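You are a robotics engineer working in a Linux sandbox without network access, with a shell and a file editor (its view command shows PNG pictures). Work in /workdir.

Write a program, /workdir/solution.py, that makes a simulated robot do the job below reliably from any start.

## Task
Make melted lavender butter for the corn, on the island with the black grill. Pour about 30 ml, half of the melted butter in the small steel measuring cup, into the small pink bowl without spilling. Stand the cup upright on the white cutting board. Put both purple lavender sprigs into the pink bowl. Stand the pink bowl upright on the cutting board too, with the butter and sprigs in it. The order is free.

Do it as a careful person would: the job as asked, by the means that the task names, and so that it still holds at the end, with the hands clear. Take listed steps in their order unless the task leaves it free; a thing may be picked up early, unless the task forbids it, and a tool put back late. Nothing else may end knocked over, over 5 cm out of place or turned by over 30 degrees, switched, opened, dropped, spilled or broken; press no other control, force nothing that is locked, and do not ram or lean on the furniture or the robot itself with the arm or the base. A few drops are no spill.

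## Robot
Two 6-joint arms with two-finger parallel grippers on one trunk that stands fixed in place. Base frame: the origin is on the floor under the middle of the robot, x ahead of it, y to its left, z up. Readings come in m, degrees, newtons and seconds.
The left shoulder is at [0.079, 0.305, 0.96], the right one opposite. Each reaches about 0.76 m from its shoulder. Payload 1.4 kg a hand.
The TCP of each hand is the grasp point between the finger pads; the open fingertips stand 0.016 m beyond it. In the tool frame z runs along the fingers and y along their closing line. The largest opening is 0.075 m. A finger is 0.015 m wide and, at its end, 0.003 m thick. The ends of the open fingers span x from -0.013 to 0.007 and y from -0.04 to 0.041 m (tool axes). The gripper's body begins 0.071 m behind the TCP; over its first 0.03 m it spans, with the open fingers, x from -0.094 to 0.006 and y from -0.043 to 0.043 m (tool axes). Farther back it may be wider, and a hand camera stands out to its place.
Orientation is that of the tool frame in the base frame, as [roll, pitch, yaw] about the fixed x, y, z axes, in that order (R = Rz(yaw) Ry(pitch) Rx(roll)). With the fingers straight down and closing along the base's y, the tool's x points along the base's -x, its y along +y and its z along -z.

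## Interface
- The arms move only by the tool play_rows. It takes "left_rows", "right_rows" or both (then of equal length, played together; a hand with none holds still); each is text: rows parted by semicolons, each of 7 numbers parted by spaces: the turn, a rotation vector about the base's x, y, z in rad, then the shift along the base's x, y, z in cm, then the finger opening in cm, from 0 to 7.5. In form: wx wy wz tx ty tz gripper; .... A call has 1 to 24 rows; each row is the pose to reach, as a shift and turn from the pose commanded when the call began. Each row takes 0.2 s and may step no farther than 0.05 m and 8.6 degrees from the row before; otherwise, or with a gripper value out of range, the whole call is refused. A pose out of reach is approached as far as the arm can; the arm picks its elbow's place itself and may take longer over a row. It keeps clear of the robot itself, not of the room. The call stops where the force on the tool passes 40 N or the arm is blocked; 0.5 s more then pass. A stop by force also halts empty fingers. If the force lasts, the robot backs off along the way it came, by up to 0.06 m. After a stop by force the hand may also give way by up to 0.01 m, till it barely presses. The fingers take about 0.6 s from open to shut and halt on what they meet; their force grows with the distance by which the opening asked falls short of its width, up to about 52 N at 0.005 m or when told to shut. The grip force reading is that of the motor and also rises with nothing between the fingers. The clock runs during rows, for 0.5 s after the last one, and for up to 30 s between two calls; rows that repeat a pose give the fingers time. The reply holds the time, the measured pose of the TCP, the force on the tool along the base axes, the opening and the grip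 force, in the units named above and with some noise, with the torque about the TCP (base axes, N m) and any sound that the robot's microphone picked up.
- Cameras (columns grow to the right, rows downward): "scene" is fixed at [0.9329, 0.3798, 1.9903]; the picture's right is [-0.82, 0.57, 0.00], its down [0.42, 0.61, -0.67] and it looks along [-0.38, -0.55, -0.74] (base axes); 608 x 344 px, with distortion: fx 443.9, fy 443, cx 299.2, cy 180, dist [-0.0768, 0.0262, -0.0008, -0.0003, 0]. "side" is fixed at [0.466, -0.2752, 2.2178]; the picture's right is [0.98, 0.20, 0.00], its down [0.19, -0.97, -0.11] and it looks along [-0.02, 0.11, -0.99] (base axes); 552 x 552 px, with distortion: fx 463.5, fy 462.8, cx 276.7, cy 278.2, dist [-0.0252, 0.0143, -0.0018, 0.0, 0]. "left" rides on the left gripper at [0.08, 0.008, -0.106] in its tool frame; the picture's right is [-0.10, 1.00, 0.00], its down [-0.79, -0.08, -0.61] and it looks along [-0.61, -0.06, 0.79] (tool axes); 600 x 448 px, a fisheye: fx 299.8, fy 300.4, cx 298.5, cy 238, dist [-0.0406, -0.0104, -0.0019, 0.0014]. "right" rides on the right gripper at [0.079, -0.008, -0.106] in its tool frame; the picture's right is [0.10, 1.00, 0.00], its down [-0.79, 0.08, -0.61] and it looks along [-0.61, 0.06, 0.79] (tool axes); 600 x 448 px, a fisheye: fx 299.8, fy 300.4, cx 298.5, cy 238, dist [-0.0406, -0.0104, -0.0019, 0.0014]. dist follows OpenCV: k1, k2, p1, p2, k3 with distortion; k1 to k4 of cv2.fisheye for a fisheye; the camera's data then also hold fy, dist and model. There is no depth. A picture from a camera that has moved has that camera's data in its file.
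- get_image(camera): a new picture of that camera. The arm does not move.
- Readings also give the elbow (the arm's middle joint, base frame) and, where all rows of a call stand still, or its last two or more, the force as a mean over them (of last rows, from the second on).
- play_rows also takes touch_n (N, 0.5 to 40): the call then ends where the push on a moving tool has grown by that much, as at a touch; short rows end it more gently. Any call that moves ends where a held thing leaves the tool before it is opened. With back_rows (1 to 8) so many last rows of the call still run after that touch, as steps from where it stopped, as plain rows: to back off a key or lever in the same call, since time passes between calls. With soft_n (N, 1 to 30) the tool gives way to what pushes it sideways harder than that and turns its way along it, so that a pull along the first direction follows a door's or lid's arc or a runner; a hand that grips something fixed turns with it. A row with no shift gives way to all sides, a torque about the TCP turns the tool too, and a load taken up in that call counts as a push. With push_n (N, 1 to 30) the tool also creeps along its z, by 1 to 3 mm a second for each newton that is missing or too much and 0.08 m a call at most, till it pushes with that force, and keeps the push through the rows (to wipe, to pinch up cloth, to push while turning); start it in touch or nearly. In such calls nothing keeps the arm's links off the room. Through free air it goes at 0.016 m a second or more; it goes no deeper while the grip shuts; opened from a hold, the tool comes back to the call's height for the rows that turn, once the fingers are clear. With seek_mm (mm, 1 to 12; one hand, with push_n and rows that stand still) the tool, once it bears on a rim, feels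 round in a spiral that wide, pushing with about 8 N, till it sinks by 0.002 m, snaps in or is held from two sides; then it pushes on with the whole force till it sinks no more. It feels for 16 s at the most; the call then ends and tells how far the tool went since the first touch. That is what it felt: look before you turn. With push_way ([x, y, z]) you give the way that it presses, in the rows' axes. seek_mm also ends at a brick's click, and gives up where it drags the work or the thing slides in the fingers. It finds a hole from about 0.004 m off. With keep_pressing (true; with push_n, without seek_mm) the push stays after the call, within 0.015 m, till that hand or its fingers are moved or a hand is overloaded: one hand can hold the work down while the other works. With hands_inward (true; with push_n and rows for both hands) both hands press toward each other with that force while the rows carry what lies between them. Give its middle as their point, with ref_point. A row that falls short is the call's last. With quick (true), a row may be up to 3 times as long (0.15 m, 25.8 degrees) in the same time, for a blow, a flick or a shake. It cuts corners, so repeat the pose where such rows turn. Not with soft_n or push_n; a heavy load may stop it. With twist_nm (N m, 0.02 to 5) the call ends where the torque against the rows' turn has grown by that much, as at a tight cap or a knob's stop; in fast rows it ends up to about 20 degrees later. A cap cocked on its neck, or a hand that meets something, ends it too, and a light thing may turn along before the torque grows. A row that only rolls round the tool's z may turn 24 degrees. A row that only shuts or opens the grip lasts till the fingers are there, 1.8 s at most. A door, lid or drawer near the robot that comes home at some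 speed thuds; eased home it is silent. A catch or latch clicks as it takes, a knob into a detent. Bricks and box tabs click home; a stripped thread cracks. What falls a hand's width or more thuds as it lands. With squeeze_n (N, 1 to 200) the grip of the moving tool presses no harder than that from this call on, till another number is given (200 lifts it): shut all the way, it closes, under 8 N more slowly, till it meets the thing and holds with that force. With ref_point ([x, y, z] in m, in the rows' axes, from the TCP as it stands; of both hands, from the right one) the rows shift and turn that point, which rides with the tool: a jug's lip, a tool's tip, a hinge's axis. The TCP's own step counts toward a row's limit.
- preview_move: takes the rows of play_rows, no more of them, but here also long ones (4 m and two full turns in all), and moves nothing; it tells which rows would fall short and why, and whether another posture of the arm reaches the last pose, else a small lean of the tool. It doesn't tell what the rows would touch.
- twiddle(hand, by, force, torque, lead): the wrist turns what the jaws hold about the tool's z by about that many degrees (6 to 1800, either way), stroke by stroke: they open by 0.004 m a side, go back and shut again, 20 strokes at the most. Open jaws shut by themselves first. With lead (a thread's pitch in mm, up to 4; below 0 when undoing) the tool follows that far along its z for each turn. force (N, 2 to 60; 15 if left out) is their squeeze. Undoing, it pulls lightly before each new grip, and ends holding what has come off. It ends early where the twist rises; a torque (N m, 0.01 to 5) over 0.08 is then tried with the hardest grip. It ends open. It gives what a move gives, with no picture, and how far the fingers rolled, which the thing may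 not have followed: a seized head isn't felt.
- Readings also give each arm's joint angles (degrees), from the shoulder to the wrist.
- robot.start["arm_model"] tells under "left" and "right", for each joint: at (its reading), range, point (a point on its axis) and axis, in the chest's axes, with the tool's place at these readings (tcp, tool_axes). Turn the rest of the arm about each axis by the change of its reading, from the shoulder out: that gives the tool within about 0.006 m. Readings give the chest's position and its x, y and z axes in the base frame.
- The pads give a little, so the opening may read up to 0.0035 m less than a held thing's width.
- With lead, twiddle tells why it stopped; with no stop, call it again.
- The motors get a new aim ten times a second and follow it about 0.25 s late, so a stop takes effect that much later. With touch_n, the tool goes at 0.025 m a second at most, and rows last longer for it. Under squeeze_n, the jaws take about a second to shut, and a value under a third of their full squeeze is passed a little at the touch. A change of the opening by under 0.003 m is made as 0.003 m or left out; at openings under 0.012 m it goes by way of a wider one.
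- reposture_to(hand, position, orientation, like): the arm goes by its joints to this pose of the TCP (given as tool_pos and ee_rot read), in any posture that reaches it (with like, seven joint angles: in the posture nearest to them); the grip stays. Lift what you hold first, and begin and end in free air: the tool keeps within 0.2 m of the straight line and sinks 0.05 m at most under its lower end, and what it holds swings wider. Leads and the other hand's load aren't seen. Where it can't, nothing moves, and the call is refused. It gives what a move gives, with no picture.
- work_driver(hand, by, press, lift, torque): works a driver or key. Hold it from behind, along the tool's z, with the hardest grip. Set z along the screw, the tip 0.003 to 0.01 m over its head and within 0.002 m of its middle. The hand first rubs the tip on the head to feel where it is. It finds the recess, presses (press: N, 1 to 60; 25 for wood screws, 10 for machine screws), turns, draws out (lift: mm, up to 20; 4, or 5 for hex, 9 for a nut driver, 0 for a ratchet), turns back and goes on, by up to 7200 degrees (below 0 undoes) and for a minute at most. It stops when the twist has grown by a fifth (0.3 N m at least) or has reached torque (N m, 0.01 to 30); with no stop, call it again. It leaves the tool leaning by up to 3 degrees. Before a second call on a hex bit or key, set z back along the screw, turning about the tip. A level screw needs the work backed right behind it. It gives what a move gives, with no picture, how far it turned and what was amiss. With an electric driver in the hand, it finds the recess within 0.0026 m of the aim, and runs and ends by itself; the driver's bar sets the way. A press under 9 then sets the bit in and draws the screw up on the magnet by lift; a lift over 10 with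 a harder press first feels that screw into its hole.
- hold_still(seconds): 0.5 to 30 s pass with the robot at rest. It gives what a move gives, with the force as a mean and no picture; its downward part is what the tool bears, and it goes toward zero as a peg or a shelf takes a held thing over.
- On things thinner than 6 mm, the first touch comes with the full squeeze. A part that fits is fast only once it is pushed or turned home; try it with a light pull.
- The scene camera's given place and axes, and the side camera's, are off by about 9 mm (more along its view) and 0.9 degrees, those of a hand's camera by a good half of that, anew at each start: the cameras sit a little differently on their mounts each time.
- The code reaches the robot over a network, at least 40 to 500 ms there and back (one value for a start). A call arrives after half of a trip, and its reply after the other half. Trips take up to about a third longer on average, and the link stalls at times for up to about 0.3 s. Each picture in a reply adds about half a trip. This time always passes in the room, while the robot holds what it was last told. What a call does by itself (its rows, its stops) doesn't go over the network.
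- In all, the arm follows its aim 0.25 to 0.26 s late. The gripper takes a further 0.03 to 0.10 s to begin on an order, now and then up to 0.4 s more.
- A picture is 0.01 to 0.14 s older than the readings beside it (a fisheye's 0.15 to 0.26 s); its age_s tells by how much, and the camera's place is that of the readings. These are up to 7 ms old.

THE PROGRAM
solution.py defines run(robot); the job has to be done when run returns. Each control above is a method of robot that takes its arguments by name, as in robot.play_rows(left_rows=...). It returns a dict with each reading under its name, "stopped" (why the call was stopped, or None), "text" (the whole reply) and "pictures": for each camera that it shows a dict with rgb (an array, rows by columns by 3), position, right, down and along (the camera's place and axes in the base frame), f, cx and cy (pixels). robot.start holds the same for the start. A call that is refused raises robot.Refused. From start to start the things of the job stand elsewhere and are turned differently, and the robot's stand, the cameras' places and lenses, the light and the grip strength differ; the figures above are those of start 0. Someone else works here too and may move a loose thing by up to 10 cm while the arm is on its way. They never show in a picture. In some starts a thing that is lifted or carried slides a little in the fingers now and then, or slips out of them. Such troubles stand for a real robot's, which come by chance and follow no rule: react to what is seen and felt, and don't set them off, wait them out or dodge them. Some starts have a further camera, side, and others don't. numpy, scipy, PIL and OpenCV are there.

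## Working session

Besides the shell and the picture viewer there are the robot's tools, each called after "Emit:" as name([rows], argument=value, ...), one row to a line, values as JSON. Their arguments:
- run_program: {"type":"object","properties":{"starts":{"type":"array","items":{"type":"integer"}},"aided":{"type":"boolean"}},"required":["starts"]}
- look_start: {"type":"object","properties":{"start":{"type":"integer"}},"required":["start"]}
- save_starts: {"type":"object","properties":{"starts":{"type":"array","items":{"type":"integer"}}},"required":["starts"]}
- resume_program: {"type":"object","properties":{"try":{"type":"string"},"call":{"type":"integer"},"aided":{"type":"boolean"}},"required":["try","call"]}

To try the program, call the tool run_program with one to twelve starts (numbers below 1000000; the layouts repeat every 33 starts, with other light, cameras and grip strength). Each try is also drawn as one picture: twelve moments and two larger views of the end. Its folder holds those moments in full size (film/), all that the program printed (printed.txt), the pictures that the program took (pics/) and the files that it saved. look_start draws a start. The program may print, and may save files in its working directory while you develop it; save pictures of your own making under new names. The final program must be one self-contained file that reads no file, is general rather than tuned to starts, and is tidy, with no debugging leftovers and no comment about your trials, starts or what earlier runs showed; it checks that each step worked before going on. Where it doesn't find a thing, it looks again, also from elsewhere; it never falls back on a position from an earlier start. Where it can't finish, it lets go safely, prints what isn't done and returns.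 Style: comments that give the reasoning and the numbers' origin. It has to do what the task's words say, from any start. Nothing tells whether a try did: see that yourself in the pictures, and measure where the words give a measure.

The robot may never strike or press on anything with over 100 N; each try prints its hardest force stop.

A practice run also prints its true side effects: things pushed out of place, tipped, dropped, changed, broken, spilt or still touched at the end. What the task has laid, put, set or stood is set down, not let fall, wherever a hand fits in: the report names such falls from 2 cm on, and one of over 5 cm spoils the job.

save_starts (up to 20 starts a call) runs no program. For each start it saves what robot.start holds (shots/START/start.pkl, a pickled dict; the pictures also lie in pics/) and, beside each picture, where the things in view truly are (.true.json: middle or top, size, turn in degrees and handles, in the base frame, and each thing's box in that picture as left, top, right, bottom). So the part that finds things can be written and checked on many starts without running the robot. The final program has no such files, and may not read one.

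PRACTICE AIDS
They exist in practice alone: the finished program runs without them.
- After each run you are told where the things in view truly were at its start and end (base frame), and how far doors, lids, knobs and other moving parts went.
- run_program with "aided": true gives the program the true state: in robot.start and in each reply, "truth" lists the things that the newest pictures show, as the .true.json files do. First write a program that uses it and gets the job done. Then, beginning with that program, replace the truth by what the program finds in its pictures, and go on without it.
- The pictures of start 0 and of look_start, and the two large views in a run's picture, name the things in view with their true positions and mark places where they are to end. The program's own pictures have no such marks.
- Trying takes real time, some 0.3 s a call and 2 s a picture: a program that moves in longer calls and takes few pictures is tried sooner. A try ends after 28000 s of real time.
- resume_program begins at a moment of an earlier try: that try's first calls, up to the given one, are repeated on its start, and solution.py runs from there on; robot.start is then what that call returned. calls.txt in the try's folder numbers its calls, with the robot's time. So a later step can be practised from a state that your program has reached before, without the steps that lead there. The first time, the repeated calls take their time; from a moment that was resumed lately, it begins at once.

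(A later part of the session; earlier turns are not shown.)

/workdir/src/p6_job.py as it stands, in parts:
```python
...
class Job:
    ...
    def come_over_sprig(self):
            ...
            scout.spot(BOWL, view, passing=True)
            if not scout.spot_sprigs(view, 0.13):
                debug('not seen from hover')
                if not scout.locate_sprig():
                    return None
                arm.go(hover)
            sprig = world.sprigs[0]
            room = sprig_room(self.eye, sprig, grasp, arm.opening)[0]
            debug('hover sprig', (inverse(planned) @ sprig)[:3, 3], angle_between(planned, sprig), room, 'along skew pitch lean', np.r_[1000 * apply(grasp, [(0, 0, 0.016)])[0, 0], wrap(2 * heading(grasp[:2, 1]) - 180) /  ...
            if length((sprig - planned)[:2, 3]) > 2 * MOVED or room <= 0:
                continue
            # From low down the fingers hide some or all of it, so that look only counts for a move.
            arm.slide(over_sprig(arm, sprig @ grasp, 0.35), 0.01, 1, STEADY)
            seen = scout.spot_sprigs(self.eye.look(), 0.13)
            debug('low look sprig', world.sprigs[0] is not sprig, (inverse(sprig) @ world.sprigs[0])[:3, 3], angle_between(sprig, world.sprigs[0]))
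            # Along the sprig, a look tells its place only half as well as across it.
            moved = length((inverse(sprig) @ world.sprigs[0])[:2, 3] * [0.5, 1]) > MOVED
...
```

View /tmp/show.png

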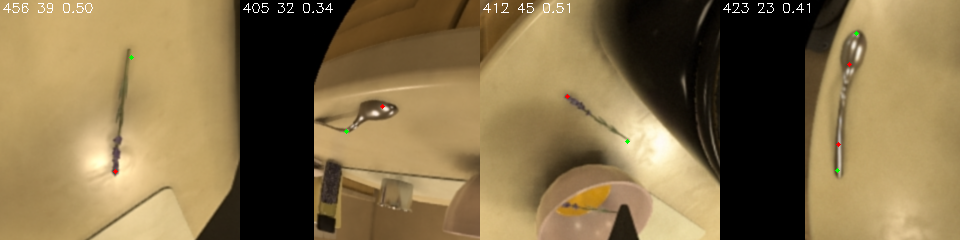

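Emit:
run_program(starts=[476,477,478,479,480,481,482,483,484,485,486,487])

```text
start 476: the program ran to its end; ended at 397 s after 211 calls; force stops 0; side effects: none; picture: runs/088_start476/film.png
truly, at the start (base frame, m): measuring cup middle [0.475, -0.422, 0.946], turned -122.0 degrees; small bowl middle [0.476, -0.157, 0.957], turned -90.0 degrees; cutting board top [0.716, -0.402, 0.924], turned 90.0 degrees; lavender sprig middle [0.327, -0.228, 0.924], turned 14.0 degrees; pink bowl top [0.476, -0.157, 0.927], turned -90.0 degrees; lavender sprig middle [0.331, -0.184, 0.924], turned 1.0 degrees; teaspoon middle [0.325, -0.333, 0.928], turned -83.0 degrees; electric grill cord middle [0.449, 0.534, 0.93]; corn cob middle [0.428, 0.098, 1.077], turned -90.0 degrees; jar cap middle [0.525, -0.609, 1.032], turned 117.0 degrees; lavender jar middle [0.525, -0.609, 0.976], turned 117.0 degrees; corn cob middle [0.504, 0.126, 1.076], turned 90.0 degrees; dish towel middle [0.449, -0.704, 0.938], its own corners [[0.524, -0.667, 0.934], [0.523, -0.738, 0.927], [0.542, -0.737, 0.939], [0.554, -0.69, 0.926]], 20% lying open; chicken thigh middle [0.603, 0.218, 1.066]; grill plate middle [0.542, 0.128, 1.048], turned 90.0 degrees; electric grill middle [0.542, 0.128, 0.98], turned 90.0 degrees
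truly, at the end (base frame, m): measuring cup middle [0.644, -0.502, 0.95], turned -83.0 degrees; small bowl middle [0.658, -0.284, 0.961], turned -108.0 degrees; cutting board top [0.716, -0.402, 0.924], turned 90.0 degrees; lavender sprig middle [0.658, -0.281, 0.962], turned -30.0 degrees; pink bowl top [0.658, -0.284, 0.931], turned -108.0 degrees; lavender sprig middle [0.67, -0.29, 0.971], turned 115.0 degrees; electric grill cord middle [0.449, 0.534, 0.93]; cutting board middle [0.716, -0.402, 0.922], turned 89.0 degrees; corn cob middle [0.428, 0.098, 1.077], turned -90.0 degrees; corn cob middle [0.504, 0.126, 1.076], turned 90.0 degrees; chicken drumstick middle [0.579, 0.046, 1.066]; jar cap middle [0.525, -0.609, 1.032], turned 117.0 degrees; chicken thigh middle [0.652, 0.041, 1.065]; chicken thigh middle [0.603, 0.218, 1.066]; grill plate middle [0.542, 0.128, 1.048], turned 90.0 degrees; teaspoon middle [0.325, -0.333, 0.928], turned -83.0 degrees

start 477: the program ran to its end; ended at 564 s after 254 calls; force stops 0; side effects: none; picture: runs/088_start477/film.png
truly, at the start (base frame, m): measuring cup middle [0.421, -0.478, 0.946], turned 87.0 degrees; small bowl middle [0.484, -0.292, 0.957], turned 90.0 degrees; cutting board top [0.716, -0.502, 0.924], turned 90.0 degrees; lavender sprig middle [0.324, -0.209, 0.924], turned 17.0 degrees; pink bowl top [0.484, -0.292, 0.927], turned 90.0 degrees; lavender sprig middle [0.363, -0.26, 0.924], turned -180.0 degrees; teaspoon middle [0.325, -0.433, 0.928], turned -83.0 degrees; electric grill cord middle [0.449, 0.434, 0.93]; corn cob middle [0.428, -0.002, 1.077], turned -90.0 degrees; electric grill plug middle [0.4, 0.633, 1.015], turned 0.0 degrees; corn cob middle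 [0.504, 0.026, 1.076], turned 90.0 degrees; chicken thigh middle [0.603, 0.118, 1.066]; tongs middle [0.647, 0.335, 0.935], turned -170.0 degrees; grill plate middle [0.542, 0.028, 1.048], turned 90.0 degrees; jar cap middle [0.525, -0.709, 1.032], turned 117.0 degrees; electric grill middle [0.542, 0.028, 0.98], turned 90.0 degrees
truly, at the end (base frame, m): measuring cup middle [0.679, -0.506, 0.95], turned 32.0 degrees; small bowl middle [0.666, -0.347, 0.961], turned 44.0 degrees; cutting board top [0.716, -0.502, 0.924], turned 90.0 degrees; lavender sprig middle [0.664, -0.347, 0.963], turned -35.0 degrees; pink bowl top [0.666, -0.347, 0.931], turned 44.0 degrees; lavender sprig middle [0.662, -0.356, 0.965], turned 145.0 degrees; electric grill cord middle [0.449, 0.434, 0.93]; cutting board middle [0.716, -0.502, 0.922], turned 89.0 degrees; chicken thigh middle [0.652, -0.059, 1.065]; chicken drumstick middle [0.579, -0.054, 1.066]; corn cob middle [0.428, -0.002, 1.077], turned -90.0 degrees; electric grill plug middle [0.4, 0.633, 1.015], turned 0.0 degrees; corn cob middle [0.504, 0.026, 1.076], turned 90.0 degrees; chicken thigh middle [0.603, 0.118, 1.066]; grill plate middle [0.542, 0.028, 1.048], turned 90.0 degrees; tongs middle [0.647, 0.335, 0.935], turned -170.0 degrees

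start 478: the program ran to its end; ended at 407 s after 218 calls; force stops 0; side effects: none; picture: runs/088_start478/film.png
truly, at the start (base frame, m): measuring cup middle [0.467, -0.573, 0.946], turned 5.0 degrees; small bowl middle [0.484, -0.392, 0.957], turned 90.0 degrees; cutting board top [0.716, -0.602, 0.924], turned 90.0 degrees; lavender sprig middle [0.327, -0.305, 0.924], turned -180.0 degrees; pink bowl top [0.484, -0.392, 0.927], turned 90.0 degrees; lavender sprig middle [0.435, -0.283, 0.924], turned 179.0 degrees; teaspoon middle [0.325, -0.533, 0.928], turned -83.0 degrees; electric grill cord middle [0.449, 0.334, 0.93]; electric grill plug middle [0.4, 0.533, 1.015], turned 0.0 degrees; oil ramekin middle [0.55, 0.5, 0.943], turned 90.0 degrees; tongs middle [0.647, 0.235, 0.935], turned -170.0 degrees; corn cob middle [0.428, -0.102, 1.077], turned -90.0 degrees; chicken thigh middle [0.603, 0.018, 1.066]; corn cob middle [0.504, -0.074, 1.076], turned 90.0 degrees; grill plate middle [0.542, -0.072, 1.048], turned 90.0 degrees
truly, at the end (base frame, m): measuring cup middle [0.685, -0.566, 0.95], turned -27.0 degrees; small bowl middle [0.671, -0.425, 0.961], turned 42.0 degrees; cutting board top [0.716, -0.602, 0.924], turned 90.0 degrees; lavender sprig middle [0.672, -0.426, 0.965], turned 133.0 degrees; pink bowl top [0.671, -0.425, 0.931], turned 42.0 degrees; lavender sprig middle [0.688, -0.43, 0.966], turned 117.0 degrees; electric grill cord middle [0.449, 0.334, 0.93]; chicken drumstick middle [0.579, -0.154, 1.066]; chicken thigh middle [0.652, -0.159, 1.065]; electric grill plug middle [0.4, 0.533, 1.015], turned 0.0 degrees; corn cob middle [0.504, -0.074, 1.076], turned 90.0 degrees; grill plate middle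 [0.542, -0.072, 1.048], turned 90.0 degrees; cutting board middle [0.716, -0.602, 0.922], turned 89.0 degrees; chicken drumstick middle [0.659, -0.048, 1.066]; corn cob middle [0.428, -0.102, 1.077], turned -90.0 degrees; oil ramekin middle [0.55, 0.5, 0.943], turned 90.0 degrees

start 479: the program ran to its end; ended at 378 s after 217 calls; force stops 0; side effects: none; picture: runs/088_start479/film.png
truly, at the start (base frame, m): measuring cup middle [0.459, -0.428, 0.946], turned 36.0 degrees; small bowl middle [0.484, -0.242, 0.957], turned 90.0 degrees; cutting board top [0.716, -0.452, 0.924], turned 90.0 degrees; lavender sprig middle [0.319, -0.183, 0.924], turned 43.0 degrees; pink bowl top [0.484, -0.242, 0.927], turned 90.0 degrees; lavender sprig middle [0.34, -0.254, 0.924], turned 180.0 degrees; teaspoon middle [0.325, -0.383, 0.928], turned -83.0 degrees; electric grill cord middle [0.449, 0.484, 0.93]; corn cob middle [0.428, 0.048, 1.077], turned -90.0 degrees; corn cob middle [0.504, 0.076, 1.076], turned 90.0 degrees; grill plate middle [0.542, 0.078, 1.048], turned 90.0 degrees; chicken thigh middle [0.603, 0.168, 1.066]; electric grill middle [0.542, 0.078, 0.98], turned 90.0 degrees; jar cap middle [0.525, -0.659, 1.032], turned 117.0 degrees; lavender jar middle [0.525, -0.659, 0.976], turned 117.0 degrees; tongs middle [0.647, 0.385, 0.935], turned -170.0 degrees
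truly, at the end (base frame, m): measuring cup middle [0.677, -0.273, 0.95], turned -2.0 degrees; small bowl middle [0.661, -0.423, 0.961], turned 9.0 degrees; cutting board top [0.716, -0.452, 0.924], turned 90.0 degrees; lavender sprig middle [0.676, -0.431, 0.965], turned -53.0 degrees; pink bowl top [0.661, -0.423, 0.931], turned 9.0 degrees; lavender sprig middle [0.669, -0.437, 0.964], turned 124.0 degrees; cutting board middle [0.716, -0.452, 0.922], turned 89.0 degrees; jar cap middle [0.525, -0.659, 1.032], turned 117.0 degrees; electric grill cord middle [0.449, 0.484, 0.93]; lavender jar middle [0.525, -0.659, 0.976], turned 117.0 degrees; corn cob middle [0.428, 0.048, 1.077], turned -90.0 degrees; corn cob middle [0.504, 0.076, 1.076], turned 90.0 degrees; grill plate middle [0.542, 0.078, 1.048], turned 90.0 degrees; chicken thigh middle [0.603, 0.168, 1.066]; electric grill middle [0.542, 0.078, 0.98], turned 90.0 degrees; large mug middle [0.626, -0.81, 0.982], turned -54.0 degrees

start 480: the program ran to its end; ended at 481 s after 241 calls; force stops 0; side effects: none; picture: runs/088_start480/film.png
truly, at the start (base frame, m): measuring cup middle [0.452, 0.533, 0.946], turned 85.0 degrees; small bowl middle [0.484, 0.708, 0.957], turned 90.0 degrees; cutting board top [0.716, 0.498, 0.924], turned 90.0 degrees; lavender sprig middle [0.341, 0.683, 0.924], turned 161.0 degrees; pink bowl top [0.484, 0.708, 0.927], turned 90.0 degrees; lavender sprig middle [0.347, 0.773, 0.924], turned 130.0 degrees; teaspoon middle [0.325, 0.567, 0.928], turned -83.0 degrees; jar cap middle [0.525, 0.291, 1.032], turned 117.0 degrees; lavender jar middle [0.525, 0.291, 0.976], turned 117.0 degrees; dish towel middle [0.449, 0.196, 0.938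], its own corners [[0.524, 0.233, 0.934], [0.523, 0.162, 0.927], [0.542, 0.163, 0.939], [0.554, 0.21, 0.926]], 20% lying open
truly, at the end (base frame, m): measuring cup middle [0.68, 0.58, 0.95], turned 36.0 degrees; small bowl middle [0.649, 0.405, 0.961], turned 59.0 degrees; cutting board top [0.716, 0.498, 0.924], turned 90.0 degrees; lavender sprig middle [0.643, 0.42, 0.964], turned -69.0 degrees; pink bowl top [0.649, 0.405, 0.931], turned 59.0 degrees; lavender sprig middle [0.65, 0.401, 0.965], turned 21.0 degrees; jar cap middle [0.525, 0.291, 1.032], turned 117.0 degrees; lavender jar middle [0.525, 0.291, 0.976], turned 117.0 degrees; large mug middle [0.626, 0.14, 0.982], turned -54.0 degrees; cutting board middle [0.716, 0.498, 0.922], turned 89.0 degrees; dish towel middle [0.449, 0.196, 0.938], its own corners [[0.524, 0.233, 0.934], [0.523, 0.162, 0.927], [0.542, 0.163, 0.939], [0.554, 0.21, 0.926]], 20% lying open; teaspoon middle [0.325, 0.567, 0.928], turned -83.0 degrees; rubber spatula middle [1.021, 0.45, 0.924], turned -180.0 degrees
truly, parts that move: left island drawer slides from 0 (shut) to 370 (open) mm: 0 at the start, 0 to 0 on the way, 0 at the end

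start 481: the program ran to its end; ended at 416 s after 212 calls; force stops 0; side effects: none; picture: runs/088_start481/film.png
truly, at the start (base frame, m): measuring cup middle [0.454, -0.366, 0.946], turned 147.0 degrees; small bowl middle [0.486, -0.159, 0.957], turned -89.0 degrees; cutting board top [0.716, -0.402, 0.924], turned 90.0 degrees; lavender sprig middle [0.337, -0.095, 0.924], turned -8.0 degrees; pink bowl top [0.486, -0.159, 0.927], turned -89.0 degrees; lavender sprig middle [0.349, -0.189, 0.924], turned -41.0 degrees; teaspoon middle [0.325, -0.333, 0.928], turned -83.0 degrees; electric grill cord middle [0.449, 0.534, 0.93]; corn cob middle [0.428, 0.098, 1.077], turned -90.0 degrees; jar cap middle [0.525, -0.609, 1.032], turned 117.0 degrees; lavender jar middle [0.525, -0.609, 0.976], turned 117.0 degrees; dish towel middle [0.449, -0.704, 0.938], its own corners [[0.524, -0.667, 0.934], [0.523, -0.738, 0.927], [0.542, -0.737, 0.939], [0.554, -0.69, 0.926]], 20% lying open; corn cob middle [0.504, 0.126, 1.076], turned 90.0 degrees; chicken thigh middle [0.603, 0.218, 1.066]; grill plate middle [0.542, 0.128, 1.048], turned 90.0 degrees; electric grill plug middle [0.4, 0.733, 1.015], turned 0.0 degrees
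truly, at the end (base frame, m): measuring cup middle [0.634, -0.473, 0.95], turned -171.0 degrees; small bowl middle [0.657, -0.279, 0.961], turned -112.0 degrees; cutting board top [0.716, -0.402, 0.924], turned 90.0 degrees; lavender sprig middle [0.653, -0.282, 0.964], turned -40.0 degrees; pink bowl top [0.657, -0.279, 0.931], turned -112.0 degrees; lavender sprig middle [0.655, -0.286, 0.97], turned 49.0 degrees; electric grill cord middle [0.449, 0.534, 0.93]; chicken drumstick middle [0.579, 0.046, 1.066]; chicken thigh middle [0.652, 0.041, 1.065]; cutting board middle [0.716, -0.402, 0.922], turned 89.0 degrees; corn cob middle [0.428, 0.098, 1.077], turned -90.0 degrees; teaspoon middle [0.325, -0.333, 0.928], turned -83.0 degrees; corn cob middle [0.504, 0.126, 1.076], turned 90.0 degrees; grill plate middle [0.542, 0.128, 1.048], turned 90.0 degrees; chicken thigh middle [0.603, 0.218, 1.066]; electric grill middle [0.542, 0.128, 0.98], turned 90.0 degrees

start 482: the program ran to its end; ended at 580 s after 269 calls; force stops 0; side effects: none; picture: runs/088_start482/film.png
truly, at the start (base frame, m): measuring cup middle [0.433, 0.499, 0.946], turned -79.0 degrees; small bowl middle [0.484, 0.708, 0.957], turned 90.0 degrees; cutting board top [0.716, 0.498, 0.924], turned 90.0 degrees; lavender sprig middle [0.356, 0.817, 0.924], turned -171.0 degrees; pink bowl top [0.484, 0.708, 0.927], turned 90.0 degrees; lavender sprig middle [0.342, 0.731, 0.924], turned -20.0 degrees; teaspoon middle [0.325, 0.567, 0.928], turned -83.0 degrees; jar cap middle [0.525, 0.291, 1.032], turned 117.0 degrees; lavender jar middle [0.525, 0.291, 0.976], turned 117.0 degrees; dish towel middle [0.449, 0.196, 0.938], its own corners [[0.524,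 0.233, 0.934], [0.523, 0.162, 0.927], [0.542, 0.163, 0.939], [0.554, 0.21, 0.926]], 20% lying open
truly, at the end (base frame, m): measuring cup middle [0.698, 0.304, 0.95], turned -80.0 degrees; small bowl middle [0.652, 0.474, 0.961], turned 84.0 degrees; cutting board top [0.716, 0.498, 0.924], turned 90.0 degrees; lavender sprig middle [0.639, 0.471, 0.963], turned 149.0 degrees; pink bowl top [0.652, 0.474, 0.931], turned 84.0 degrees; lavender sprig middle [0.638, 0.482, 0.967], turned -22.0 degrees; jar cap middle [0.525, 0.291, 1.032], turned 117.0 degrees; cutting board middle [0.716, 0.498, 0.922], turned 89.0 degrees; lavender jar middle [0.525, 0.291, 0.976], turned 117.0 degrees; large mug middle [0.626, 0.14, 0.982], turned -54.0 degrees; dish towel middle [0.449, 0.196, 0.938], its own corners [[0.524, 0.233, 0.934], [0.523, 0.162, 0.927], [0.542, 0.163, 0.939], [0.554, 0.21, 0.926]], 20% lying open; rubber spatula middle [1.021, 0.45, 0.924], turned -180.0 degrees; teaspoon middle [0.325, 0.567, 0.928], turned -83.0 degrees; left island drawer middle [0.936, 0.39, 0.776], slid to 0.0 (shut 0.0, open 0.37)
truly, parts that move: left island drawer slides from 0 (shut) to 370 (open) mm: 0 at the start, 0 to 0 on the way, 0 at the end
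Could not put the sprigs into the bowl yet: the fingers hold nothing.

start 483: the program ran to its end; ended at 433 s after 215 calls; force stops 0; side effects: none; picture: runs/088_start483/film.png
truly, at the start (base frame, m): measuring cup middle [0.464, -0.463, 0.946], turned -163.0 degrees; small bowl middle [0.487, -0.149, 0.957], turned -177.0 degrees; cutting board top [0.716, -0.402, 0.924], turned 90.0 degrees; lavender sprig middle [0.331, -0.136, 0.924], turned -20.0 degrees; pink bowl top [0.487, -0.149, 0.927], turned -177.0 degrees; lavender sprig middle [0.394, -0.206, 0.924], turned 94.0 degrees; teaspoon middle [0.325, -0.333, 0.928], turned -83.0 degrees; electric grill cord middle [0.449, 0.534, 0.93]; corn cob middle [0.428, 0.098, 1.077], turned -90.0 degrees; jar cap middle [0.525, -0.609, 1.032], turned 117.0 degrees; lavender jar middle [0.525, -0.609, 0.976], turned 117.0 degrees; dish towel middle [0.449, -0.704, 0.938], its own corners [[0.524, -0.667, 0.934], [0.523, -0.738, 0.927], [0.542, -0.737, 0.939], [0.554, -0.69, 0.926]], 20% lying open; corn cob middle [0.504, 0.126, 1.076], turned 90.0 degrees; chicken thigh middle [0.603, 0.218, 1.066]; grill plate middle [0.542, 0.128, 1.048], turned 90.0 degrees; electric grill plug middle [0.4, 0.733, 1.015], turned 0.0 degrees
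truly, at the end (base frame, m): measuring cup middle [0.64, -0.48, 0.95], turned -153.0 degrees; small bowl middle [0.649, -0.284, 0.961], turned 135.0 degrees; cutting board top [0.716, -0.402, 0.924], turned 90.0 degrees; lavender sprig middle [0.648, -0.284, 0.964], turned -68.0 degrees; pink bowl top [0.649, -0.284, 0.931], turned 135.0 degrees; lavender sprig middle [0.663, -0.301, 0.969], turned 96.0 degrees; cutting board middle [0.716, -0.402, 0.922], turned 89.0 degrees; chicken drumstick middle [0.579, 0.046, 1.066]; chicken thigh middle [0.652, 0.041, 1.065]; teaspoon middle [0.325, -0.333, 0.928], turned -83.0 degrees; jar cap middle [0.525, -0.609, 1.032], turned 117.0 degrees; electric grill plug middle [0.4, 0.733, 1.015], turned 0.0 degrees; lavender jar middle [0.525, -0.609, 0.976], turned 117.0 degrees; electric grill cord middle [0.449, 0.534, 0.93]; corn cob middle [0.504, 0.126, 1.076], turned 90.0 degrees; grill plate middle [0.542, 0.128, 1.048], turned 90.0 degrees

start 484: the program ran to its end; ended at 341 s after 203 calls; force stops 0; side effects: none; picture: runs/088_start484/film.png
truly, at the start (base frame, m): measuring cup middle [0.461, -0.446, 0.946], turned 134.0 degrees; small bowl middle [0.484, -0.242, 0.957], turned 90.0 degrees; cutting board top [0.716, -0.452, 0.924], turned 90.0 degrees; lavender sprig middle [0.345, -0.171, 0.924], turned -163.0 degrees; pink bowl top [0.484, -0.242, 0.927], turned 90.0 degrees; lavender sprig middle [0.344, -0.257, 0.924], turned -153.0 degrees; teaspoon middle [0.325, -0.383, 0.928], turned -83.0 degrees; electric grill cord middle [0.449, 0.484, 0.93]; corn cob middle [0.428, 0.048, 1.077], turned -90.0 degrees; corn cob middle [0.504, 0.076, 1.076], turned 90.0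 degrees; grill plate middle [0.542, 0.078, 1.048], turned 90.0 degrees; chicken thigh middle [0.603, 0.168, 1.066]; electric grill middle [0.542, 0.078, 0.98], turned 90.0 degrees; jar cap middle [0.525, -0.659, 1.032], turned 117.0 degrees; lavender jar middle [0.525, -0.659, 0.976], turned 117.0 degrees; dish towel middle [0.449, -0.754, 0.938], its own corners [[0.524, -0.717, 0.934], [0.523, -0.788, 0.927], [0.542, -0.787, 0.939], [0.554, -0.74, 0.926]], 20% lying open
truly, at the end (base frame, m): measuring cup middle [0.607, -0.235, 0.95], turned 124.0 degrees; small bowl middle [0.652, -0.421, 0.961], turned 28.0 degrees; cutting board top [0.716, -0.452, 0.924], turned 90.0 degrees; lavender sprig middle [0.65, -0.425, 0.974], turned 70.0 degrees; pink bowl top [0.652, -0.421, 0.931], turned 28.0 degrees; lavender sprig middle [0.652, -0.42, 0.964], turned 148.0 degrees; cutting board middle [0.716, -0.452, 0.922], turned 89.0 degrees; electric grill cord middle [0.449, 0.484, 0.93]; corn cob middle [0.428, 0.048, 1.077], turned -90.0 degrees; corn cob middle [0.504, 0.076, 1.076], turned 90.0 degrees; grill plate middle [0.542, 0.078, 1.048], turned 90.0 degrees; teaspoon middle [0.325, -0.383, 0.928], turned -83.0 degrees; chicken thigh middle [0.603, 0.168, 1.066]; chicken drumstick middle [0.579, -0.004, 1.066]; chicken thigh middle [0.652, -0.009, 1.065]; jar cap middle [0.525, -0.659, 1.032], turned 117.0 degrees

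start 485: the program ran to its end; ended at 393 s after 216 calls; force stops 0; side effects: none; picture: runs/088_start485/film.png
truly, at the start (base frame, m): measuring cup middle [0.437, -0.209, 0.946], turned -71.0 degrees; small bowl middle [0.484, 0.008, 0.957], turned 90.0 degrees; cutting board top [0.716, -0.202, 0.924], turned 90.0 degrees; lavender sprig middle [0.387, 0.104, 0.924], turned -178.0 degrees; pink bowl top [0.484, 0.008, 0.927], turned 90.0 degrees; lavender sprig middle [0.334, 0.023, 0.924], turned -170.0 degrees; dish towel middle [0.449, -0.504, 0.938], its own corners [[0.524, -0.467, 0.934], [0.523, -0.538, 0.927], [0.542, -0.537, 0.939], [0.554, -0.49, 0.926]], 20% lying open; corn cob middle [0.428, 0.298, 1.077], turned -90.0 degrees; jar cap middle [0.525, -0.409, 1.032], turned 117.0 degrees; lavender jar middle [0.525, -0.409, 0.976], turned 117.0 degrees; corn cob middle [0.504, 0.326, 1.076], turned 90.0 degrees; grill plate middle [0.542, 0.328, 1.048], turned 90.0 degrees; electric grill middle [0.542, 0.328, 0.98], turned 90.0 degrees; electric grill cord middle [0.449, 0.734, 0.93]; teaspoon middle [0.325, -0.133, 0.928], turned -83.0 degrees; chicken thigh middle [0.603, 0.418, 1.066]
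truly, at the end (base frame, m): measuring cup middle [0.681, -0.393, 0.95], turned -79.0 degrees; small bowl middle [0.664, -0.201, 0.961], turned 84.0 degrees; cutting board top [0.716, -0.202, 0.924], turned 90.0 degrees; lavender sprig middle [0.683, -0.205, 0.971], turned -140.0 degrees; pink bowl top [0.664, -0.201, 0.931], turned 84.0 degrees; lavender sprig middle [0.665, -0.202, 0.965], turned 174.0 degrees; cutting board middle [0.716, -0.202, 0.922], turned 89.0 degrees; jar cap middle [0.525, -0.409, 1.032], turned 117.0 degrees; lavender jar middle [0.525, -0.409, 0.976], turned 117.0 degrees; teaspoon middle [0.325, -0.133, 0.928], turned -83.0 degrees; chicken drumstick middle [0.579, 0.246, 1.066]; chicken thigh middle [0.652, 0.241, 1.065]; dish towel middle [0.449, -0.504, 0.938], its own corners [[0.524, -0.467, 0.934], [0.523, -0.538, 0.927], [0.542, -0.537, 0.939], [0.554, -0.49, 0.926]], 20% lying open; large mug middle [0.626, -0.56, 0.982], turned -54.0 degrees; corn cob middle [0.428, 0.298, 1.077], turned -90.0 degrees

start 486: the program ran to its end; ended at 377 s after 211 calls; force stops 0; side effects: none; picture: runs/088_start486/film.png
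truly, at the start (base frame, m): measuring cup middle [0.504, -0.39, 0.946], turned -75.0 degrees; small bowl middle [0.484, -0.192, 0.957], turned 90.0 degrees; cutting board top [0.716, -0.402, 0.924], turned 90.0 degrees; lavender sprig middle [0.339, -0.113, 0.924], turned 4.0 degrees; pink bowl top [0.484, -0.192, 0.927], turned 90.0 degrees; lavender sprig middle [0.336, -0.157, 0.924], turned 3.0 degrees; teaspoon middle [0.325, -0.333, 0.928], turned -83.0 degrees; electric grill cord middle [0.449, 0.534, 0.93]; corn cob middle [0.428, 0.098, 1.077], turned -90.0 degrees; jar cap middle [0.525, -0.609, 1.032], turned 117.0 degrees; lavender jar middle [0.525, -0.609, 0.976], turned 117.0 degrees; dish towel middle [0.449, -0.704, 0.938], its own corners [[0.524, -0.667, 0.934], [0.523, -0.738, 0.927], [0.542, -0.737, 0.939], [0.554, -0.69, 0.926]], 20% lying open; corn cob middle [0.504, 0.126, 1.076], turned 90.0 degrees; chicken thigh middle [0.603, 0.218, 1.066]; grill plate middle [0.542, 0.128, 1.048], turned 90.0 degrees; electric grill plug middle [0.4, 0.733, 1.015], turned 0.0 degrees
truly, at the end (base frame, m): measuring cup middle [0.681, -0.243, 0.95], turned -33.0 degrees; small bowl middle [0.673, -0.335, 0.961], turned 89.0 degrees; cutting board top [0.716, -0.402, 0.924], turned 90.0 degrees; lavender sprig middle [0.669, -0.343, 0.971], turned 48.0 degrees; pink bowl top [0.673, -0.335, 0.931], turned 89.0 degrees; lavender sprig middle [0.668, -0.331, 0.965], turned -68.0 degrees; electric grill cord middle [0.449, 0.534, 0.93]; cutting board middle [0.716, -0.402, 0.922], turned 89.0 degrees; corn cob middle [0.428, 0.098, 1.077], turned -90.0 degrees; chicken drumstick middle [0.579, 0.046, 1.066]; chicken thigh middle [0.652, 0.041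, 1.065]; corn cob middle [0.504, 0.126, 1.076], turned 90.0 degrees; teaspoon middle [0.325, -0.333, 0.928], turned -83.0 degrees; chicken thigh middle [0.603, 0.218, 1.066]; grill plate middle [0.542, 0.128, 1.048], turned 90.0 degrees; jar cap middle [0.525, -0.609, 1.032], turned 117.0 degrees

start 487: the program ran to its end; ended at 353 s after 202 calls; force stops 0; side effects: none; picture: runs/088_start487/film.png
truly, at the start (base frame, m): measuring cup middle [0.434, -0.393, 0.946], turned 92.0 degrees; small bowl middle [0.484, -0.192, 0.957], turned 90.0 degrees; cutting board top [0.716, -0.402, 0.924], turned 90.0 degrees; lavender sprig middle [0.329, -0.102, 0.924], turned 11.0 degrees; pink bowl top [0.484, -0.192, 0.927], turned 90.0 degrees; lavender sprig middle [0.334, -0.195, 0.924], turned 9.0 degrees; teaspoon middle [0.325, -0.333, 0.928], turned -83.0 degrees; electric grill cord middle [0.449, 0.534, 0.93]; corn cob middle [0.428, 0.098, 1.077], turned -90.0 degrees; jar cap middle [0.525, -0.609, 1.032], turned 117.0 degrees; lavender jar middle [0.525, -0.609, 0.976], turned 117.0 degrees; corn cob middle [0.504, 0.126, 1.076], turned 90.0 degrees; dish towel middle [0.449, -0.704, 0.938], its own corners [[0.524, -0.667, 0.934], [0.523, -0.738, 0.927], [0.542, -0.737, 0.939], [0.554, -0.69, 0.926]], 20% lying open; chicken thigh middle [0.603, 0.218, 1.066]; grill plate middle [0.542, 0.128, 1.048], turned 90.0 degrees; electric grill plug middle [0.4, 0.733, 1.015], turned 0.0 degrees
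truly, at the end (base frame, m): measuring cup middle [0.61, -0.437, 0.95], turned 151.0 degrees; small bowl middle [0.667, -0.307, 0.961], turned 59.0 degrees; cutting board top [0.716, -0.402, 0.924], turned 90.0 degrees; lavender sprig middle [0.663, -0.305, 0.964], turned -17.0 degrees; pink bowl top [0.667, -0.307, 0.931], turned 59.0 degrees; lavender sprig middle [0.673, -0.303, 0.967], turned -129.0 degrees; cutting board middle [0.716, -0.402, 0.922], turned 89.0 degrees; electric grill cord middle [0.449, 0.534, 0.93]; corn cob middle [0.428, 0.098, 1.077], turned -90.0 degrees; chicken thigh middle [0.652, 0.041, 1.065]; corn cob middle [0.504, 0.126, 1.076], turned 90.0 degrees; chicken drumstick middle [0.579, 0.046, 1.066]; chicken thigh middle [0.603, 0.218, 1.066]; grill plate middle [0.542, 0.128, 1.048], turned 90.0 degrees; jar cap middle [0.525, -0.609, 1.032], turned 117.0 degrees; electric grill plug middle [0.4, 0.733, 1.015], turned 0.0 degrees
```

```bash
cd /workdir; for r in runs/088_*; do echo "${r: -3} $(tail -1 $r/log.txt | cut -d']' -f1) $(grep ' poured [0-9.]* [0-9.]*$' $r/log.txt | cut -d']' -f2) w $(grep '] width' $r/log.txt | awk '{printf "%s ",$NF}') | $(grep 'now at' $r/log.txt | cut -d']' -f2- | tr '\n' ';')"; done; grep -v "meter\|pool \|miss\|tight" runs/088_start482/log.txt | sed -n '/STEP move_sprig/,/STEP move_bowl/p' | sed 's/along skew pitch lean//' | cut -c1-150;  grep -v "meter\|pool \|miss\|tight" runs/088_start477/log.txt | grep "STEP\|seen\|hover" | sed 's/along skew pitch lean//' | cut -c1-150
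```

```text
476 [397s cpu 71 v42  poured 29.4203 44.9146 w 0.0057 0.007  | 
477 [563s cpu 102 v56  poured 29.2911 30.5324 w 0.0061 0.0062  | 
478 [406s cpu 77 v44  poured 29.0 45.72 w 0.0057 0.005  |  now at [0.0357 0.062  0.    ] 24.0;
479 [378s cpu 78 v44  poured 28.4448 46.8484 w 0.0055 0.006  | 
480 [481s cpu 104 v47  poured 28.5888 45.1105 w 0.0048 0.0052  |  now at [ 0.0008 -0.0259  0.    ] 12.0;
481 [415s cpu 77 v43  poured 28.5824 40.7963 w 0.006 0.0056  | 
482 [579s cpu 91 v49  poured 28.6144 31.907 w 0.0 0.0065 0.0054  |  now at [0.0055 0.0362 0.    ] 8.0;
483 [433s cpu 80 v44  poured 29.0729 45.4162 w 0.0057 0.0063  | 
484 [341s cpu 69 v40  poured 29.1499 44.7055 w 0.0059 0.0059  | 
485 [393s cpu 76 v42  poured 29.3902 49.3081 w 0.0062 0.006  | 
486 [377s cpu 71 v42  poured 29.3665 45.3568 w 0.0058 0.0061  | 
487 [353s cpu 75 v41  poured 29.3594 47.2115 w 0.0062 0.0035  | 
[275s cpu 59 v25] STEP move_sprig
[281s cpu 61 v26] hover sprig [ 0.0063 -0.0005  0.    ] 0.0 0.019  [ 5.  0. 40. -8.] None
[286s cpu 62 v27] low look sprig True [ 0.0028 -0.0018  0.    ] 0.0
[299s cpu 62 v27] pressed [0.0016 0.0009 0.0078]
[302s cpu 62 v27] rest 0.9426 [-0.6, 5.3, 5.5]
[307s cpu 62 v27] eased 0.9441 [-2.8, -5.9, -1.9]
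[309s cpu 62 v27] width 0.0
[309s cpu 62 v27] TROUBLE the fingers hold nothing
[323s cpu 64 v29] STEP move_sprig
[330s cpu 65 v30] hover sprig [-0.0011  0.0087  0.    ] 4.0 -0.0253  [ 5.  0. 40. -8.] None
[343s cpu 68 v31] hover sprig [-0.0058 -0.0003  0.    ] 0.0 0.0138  [  8.  15. -10.   8.] None
[349s cpu 70 v32] low look sprig True [-0.0021 -0.0006  0.    ] 0.0
[359s cpu 70 v32] pressed [0.0004 0.0002 0.0061]
[362s cpu 70 v32] rest 0.9425 [2.0, 4.7, 6.3]
[368s cpu 70 v32] eased 0.9424 [1.5, 6.8, 4.2]
[371s cpu 70 v32] width 0.0065
[371s cpu 70 v32] draw [0. 0. 0.]
[380s cpu 72 v32] over 0.0899
[381s cpu 72 v33] release 0.0076 0.0061
[396s cpu 73 v34] lines [1.     0.4814]
[396s cpu 73 v34] STEP move_sprig
[404s cpu 77 v35] hover sprig [-0.0028  0.0003  0.    ] 4.0 0.0077  [ 20.   0. -19.  15.] [0.   0.04 0.  ]
[410s cpu 77 v36] low look sprig True [-0.013   0.0013  0.    ] 0.0
[420s cpu 77 v36] pressed [-0.0015 -0.0008  0.008 ]
[424s cpu 77 v36] raked [-0.0022  0.0102  0.0066]
[432s cpu 79 v37] now at [0.0055 0.0362 0.    ] 8.0
[432s cpu 79 v37] STEP move_sprig
[438s cpu 81 v38] hover sprig [-0.  0.  0.] 0.0 0.0119  [ -8.   0. -20.   8.] None
[444s cpu 83 v39] low look sprig True [0.0015 0.     0.    ] 0.0
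[454s cpu 83 v39] pressed [-0.0007  0.0009  0.0075]
[458s cpu 83 v39] rest 0.9447 [1.7, 5.5, 5.0]
[464s cpu 83 v39] eased 0.9442 [2.4, 7.2, 5.5]
[466s cpu 83 v39] width 0.0054
[466s cpu 83 v39] draw [0. 0. 0.]
[475s cpu 85 v39] over 0.0993
[476s cpu 85 v40] release 0.0104 0.0054
[491s cpu 85 v41] lines [0.9993 0.9986]
[491s cpu 85 v41] STEP move_bowl
[92s cpu 51 v11] STEP pour
[129s cpu 53 v12] hover cup [-0.0006 -0.0009  0.003 ] 0.0
[262s cpu 62 v26] STEP move_sprig
[267s cpu 63 v27] hover sprig [0.0056 0.001  0.    ] 4.0 0.0197  [ 5.  0. 40. -0.] None
[306s cpu 66 v30] STEP move_sprig
[312s cpu 67 v31] hover sprig [ 0.012  -0.0015  0.    ] 0.0 0.0216  [17.  0. 20. -0.] None
[488s cpu 96 v48] STEP move_bowl
[501s cpu 97 v49] hover bowl [-0.0008  0.0014  0.0028] 0.0
[537s cpu 98 v51] STEP inspect
```

```bash
cd /workdir; ls; wc -l src/*.py solution.py; grep -n "lean" src/p5_plans.py | head -40
```

```text
dev
pics
runs
shots
solution.py
src
start0
   225 src/p1_geometry.py
    95 src/p2_world.py
   250 src/p3_arm.py
   159 src/p4a_view.py
   355 src/p4b_find.py
   138 src/p4c_eye.py
   275 src/p5_plans.py
   826 src/p6_job.py
  2337 solution.py
  4660 total
19:    """pinch: radius, height and outward lean of the wall where the TCP takes it.
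35:        radius, height, lean = self.pinch
36:        return (turn("z", around) @ shift(radius, 0, height) @ turn("y", lean)
147:def sprig_grasps(along, skew, pitch, lean, facing):
149:    poses = turn("x", lean) @ turn("z", facing) @ turn("y", -pitch) @ FINGERS_DOWN
158:    """Poses on the way up from a sprig; far out it leans back, since the arm reaches less high."""
183:    The hand may pitch along the sprig, but hardly lean across it: with one fingertip on the
189:    along, skew, pitch, lean, facing = (a[(choices[1] == 0) | (choices[2] <= 20)] for a in choices)
190:    grasps = sprig_grasps(along, skew, pitch, lean, facing)
194:    worth = (np.minimum(room, 0.012) + 0.008 * seen - 0.0005 * np.abs(lean) - 0.1 * np.abs(along)
210:    # Where there is no room to come down well behind it, leaning fingers drag it by its top.
211:    pitch, lean, facing, behind = grid(np.arange(-40, 41, 10), np.arange(-40, 41, 5), (0, 180),
221:        grasps = shift(y=-behind * side) @ sprig_grasps(along, 0, pitch, lean, facing)
229:        worth = (np.minimum(room, 0.012) + 0.006 * seen + 1.5 * behind - 0.0002 * np.abs(lean)
```

```bash
cd /workdir; sed -n 140,275p src/p5_plans.py; cat dev/build.py
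```

```text
        best = max(best, (worth, grasps[k]), key=lambda plan: plan[0])
    arm.world.at[vessel.name] = pose
    if best[0] < -0.02:
        raise Trouble(f"no grasp on the {vessel.name} will do")
    return best[1]


def sprig_grasps(along, skew, pitch, lean, facing):
    """Poses of the tool, in a sprig's frame, whose lowest corner is level with its underside."""
    poses = turn("x", lean) @ turn("z", facing) @ turn("y", -pitch) @ FINGERS_DOWN
    corners = apply(poses, [(-0.008, 0, FINGERTIP), (0.007, 0, FINGERTIP)])
    lowest = np.take_along_axis(corners, corners[..., 2].argmin(-1)[..., None, None], -2)[..., 0, :]
    tip = np.where(np.abs(pitch)[..., None] < 8, corners.mean(-2), lowest)
    return (shift(along) @ turn("z", skew)
            @ shift(-tip[..., 0], -tip[..., 1], -0.004 - lowest[..., 2]) @ poses)


def over_sprig(arm, tools, share=1.0):
    """Poses on the way up from a sprig; far out it leans back, since the arm reaches less high."""
    out = tools[..., :2, 3] - shoulder(arm.side)[:2]
    back = out * (np.clip(length(out) - 0.45, 0, 0.04) / length(out))[..., None]
    return shift(-share * back[..., 0], -share * back[..., 1], share * SPRIG_HOVER) @ tools


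def sprig_room(eye, sprig, grasps, opening):
    """The room on the way down to a sprig, and how much of the sprig is in sight from above."""
    arm = eye.arm
    tools = np.stack([over_sprig(arm, sprig @ grasps, share) for share in (0, 0.35, 1)], -3)
    room = arm.room(arm.solve(tools), opening, tips_touch=("top",)).min(-1)
    seen = eye.sight(opening)(tools[..., 2, :, :], apply(sprig, SPRIG_BALLS[1:, :3]))
    return room, seen.mean(-1)


def held_sprig(grasp):
    """A sprig as it lies in the fingers, which turn it square to themselves as they shut."""
    along = apply(grasp, [(0, 0, FINGERTIP)])[0, 0]
    skew = wrap(2 * heading(grasp[:2, 1]) - 180) / 2
    return Load(inverse(grasp) @ shift(along) @ turn("z", skew) @ shift(-along), SPRIG_BALLS)


def best_sprig_grasp(eye, sprig, others):
    """Worth and pose of the best grasp on a sprig, with no pull; or None.

    The hand may pitch along the sprig, but hardly lean across it: with one fingertip on the
    worktop, the other would then pass over a stem that is only 6 mm high.
    """
    choices = grid((-0.012, 0, 0.012, 0.024), np.arange(-30, 31, 15), np.arange(-40, 41, 10),
                   (-8, -4, 0, 4, 8), (0, 180))
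    # At a steep pitch the fingers' slanting edges lie low, and must not cross the sprig.
    along, skew, pitch, lean, facing = (a[(choices[1] == 0) | (choices[2] <= 20)] for a in choices)
    grasps = sprig_grasps(along, skew, pitch, lean, facing)
    room, seen = sprig_room(eye, sprig, grasps, SPRIG_OPENING)
    tips = apply(sprig @ grasps, fingertips(SPRIG_OPENING))
    room = np.minimum(room, from_sprigs(tips, others).min(1))
    worth = (np.minimum(room, 0.012) + 0.008 * seen - 0.0005 * np.abs(lean) - 0.1 * np.abs(along)
             - 0.0002 * np.abs(skew) - 0.00005 * np.abs(pitch - 10)
             + eye.arm.random.uniform(0, 0.001, len(room)))
    for k in [k for k in np.argsort(-worth) if room[k] > 0.005][:20]:
        if best_release(eye.arm, held_sprig(grasps[k]).pose, [], sprig @ grasps[k])[0] > 0.006:
            return worth[k], grasps[k], None
    return None


def best_rake(eye, sprig, others):
    """Worth, pose and pull with which the shut fingers bring a sprig into the open; or None.

    Caught in its middle it comes along; caught nearer to one end it also swings round. A slanting
    pull swings it less, and draws one that lies along the grill out past the corner.
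    """
    world, plans = eye.arm.world, []
    # Where there is no room to come down well behind it, leaning fingers drag it by its top.
    pitch, lean, facing, behind = grid(np.arange(-40, 41, 10), np.arange(-40, 41, 5), (0, 180),
                                       (0.015, 0.007))
    before = world.distance(apply(sprig, SPRIG_BALLS[:, :3]), ("top",))
    for along, slant, side in zip(*grid((0, -0.028, 0.028, -0.04, 0.04), (0, -25, 25, -45, 45),
                                        (-1, 1))):
        far = 0.04 if along and abs(slant) < 30 else 0.07
        pull = far * np.r_[direction(90 * side + slant), 0]
        # Friction resists its turning as if it all lay 33 mm from the middle.
        swing = np.degrees(along * pull[1] / (along**2 + 0.033**2))
        after = sprig @ shift(*pull) @ shift(along) @ turn("z", swing) @ shift(-along)
        grasps = shift(y=-behind * side) @ sprig_grasps(along, 0, pitch, lean, facing)
        ends = apply(sprig, [(along, -0.015 * side, 0), pull + [along, 0, 0]])
        # An end that swings against something only slides along it.
        gaps = world.distance(apply(after, SPRIG_BALLS[:, :3]), ("top",))
        if min(ends[:, 0].min() - 0.012, after[0, 3] - 0.028) < world.edge or gaps.min() < -0.012:
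            continue
        room, seen = sprig_room(eye, sprig, grasps, 0)
        room = np.minimum(room, sprig_room(eye, sprig @ shift(*pull), grasps, 0)[0])
        worth = (np.minimum(room, 0.012) + 0.006 * seen + 1.5 * behind - 0.0002 * np.abs(lean)
                 - 0.0001 * np.abs(pitch) + eye.arm.random.uniform(0, 0.001, len(room)))
        best = np.argmax(worth - (room < 0.003))
        if room[best] < 0.003:
            continue
        # A stroke that only gains room, for another stroke, is the last choice.
        gain, then = np.mean(gaps - before), best_sprig_grasp(eye, after, [])
        if then is None and gain < 0.012:
            continue
        # It should not shove the other sprig, which may lie close to the edge.
        swept = apply(blend(sprig, after, np.linspace(0, 1, 8)), SPRIG_BALLS[:, :3])
        plans.append((worth[best] + (gain - 0.1 if then is None else then[0])
                      + min(from_sprigs(swept, others).min(), 0.012) + min(gaps.min(), 0.01)
                      - 0.000004 * slant**2 - 0.1 * abs(along), grasps[best], pull))
    return max(plans, key=lambda plan: plan[0], default=None)


def clear_of_bowl(arm, tool):
    """The pose near that of the tool in which the held sprig lies clear of the bowl's belly."""
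    far, towards = grid(np.arange(0, 0.101, 0.01), np.arange(-180, 180, 15))
    pulls = far[:, None] * direction(towards)
    tools = shift(pulls[:, 0], pulls[:, 1], np.minimum(far, 0.004)) @ tool
    points = apply(tools @ arm.load.pose, SPRIG_BALLS[:, :3])
    clear = length(points[..., :2] - arm.world.at["bowl"][:2, 3]).min(1) - BOWL_RADIUS
    room = np.minimum(arm.room(arm.solve(tools), None, arm.load, ("top",), ("top",)),
                      points[:, len(SPRIG_BALLS) // 2, 0] - arm.world.edge - 0.01)
    return tools[np.argmax(np.minimum(clear, 0.015) + 2 * np.minimum(room, 0.003) - 0.05 * far)]


def best_release(arm, held, others, start):
    """Room and pose of the tool that lay a sprig so held across the bowl, beside the others.

    Other things being equal, it turns little from the pose start.
    """
    bowl = arm.world.at["bowl"]
    yaw, slant, roll = grid(np.arange(-180, 180, 15), np.arange(-30, 31, 15),
                            np.arange(-40, 41, 10))
    # The bowl is half a ball, in which a sprig comes to rest 34 mm from the middle of the rim.
    tools = (bowl @ shift(z=BOWL_HEIGHT) @ turn("z", yaw) @ turn("y", slant)
             @ shift(z=-0.027 + 0.005 * len(others)) @ turn("x", roll) @ inverse(held))
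    q = arm.solve(shift(z=np.array([0, 0.02, 0.04])) @ tools[:, None])
    room = np.minimum(arm.room(q, 0.016).min(1), 0.018)
    # Head to tail, the sprigs can be told apart, and leave most of the rim free for the fingers.
    worth = room - sum(0.00003 * np.abs(wrap(yaw - other + 180)) for other in others)
    best = np.argmax(worth - 0.00003 * np.abs(roll) - 0.00015 * np.abs(slant)
                     - 0.00002 * angle_between(tools, start))
    return room[best], tools[best]
"""python3 dev/build.py [final]: joins src/ into solution.py; the practice build keeps the debug lines."""
import glob,sys,re
text=''.join(open(f).read() for f in sorted(glob.glob('/workdir/src/p*.py')))
if 'final' in sys.argv:
    text=''.join(l for l in text.splitlines(True) if not l.lstrip().startswith('debug('))
else:
    text+='''

import time as _time, pickle as _pickle
np.set_printoptions(precision=4,suppress=True,linewidth=250,legacy='1.25')
_T=[0,_time.process_time()]; _V=[]
def debug(*a): print(f'[{_T[0]:.0f}s cpu {_time.process_time()-_T[1]:.0f} v{len(_V)}]',*[round(float(x),4) if isinstance(x,float) else x for x in a],file=open('log.txt','a'))
_note=Arm.note
def _n(self,reply): _note(self,reply); _T[0]=reply['t']
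Arm.note=_n
_look=Eye.look
def _l(self):
    v=_look(self); c=copy.copy(v); c.image=v.image.astype(np.uint8); d=dict(c.__dict__,width=self.arm.width,tool=self.arm.pose,load=None if self.arm.load is None else self.arm.load.pose,at=dict(self.arm.world.at),sprigs=list(self.arm.world.sprigs),board=self.arm.world.board,grill=self.arm.world.grill,mount=self.mount,offsets=self.arm.offsets,side=self.arm.side,posts=self.arm.world.posts)
    d['image']=cv2.imencode('.png',c.image)[1]; d['clear']=np.packbits(v.clear); _pickle.dump(d,open(f'my_v{len(_V):03d}.pkl','wb')); _V.append(0); return v
Eye.look=_l
'''
open('/workdir/solution.py','w').write(text)
```

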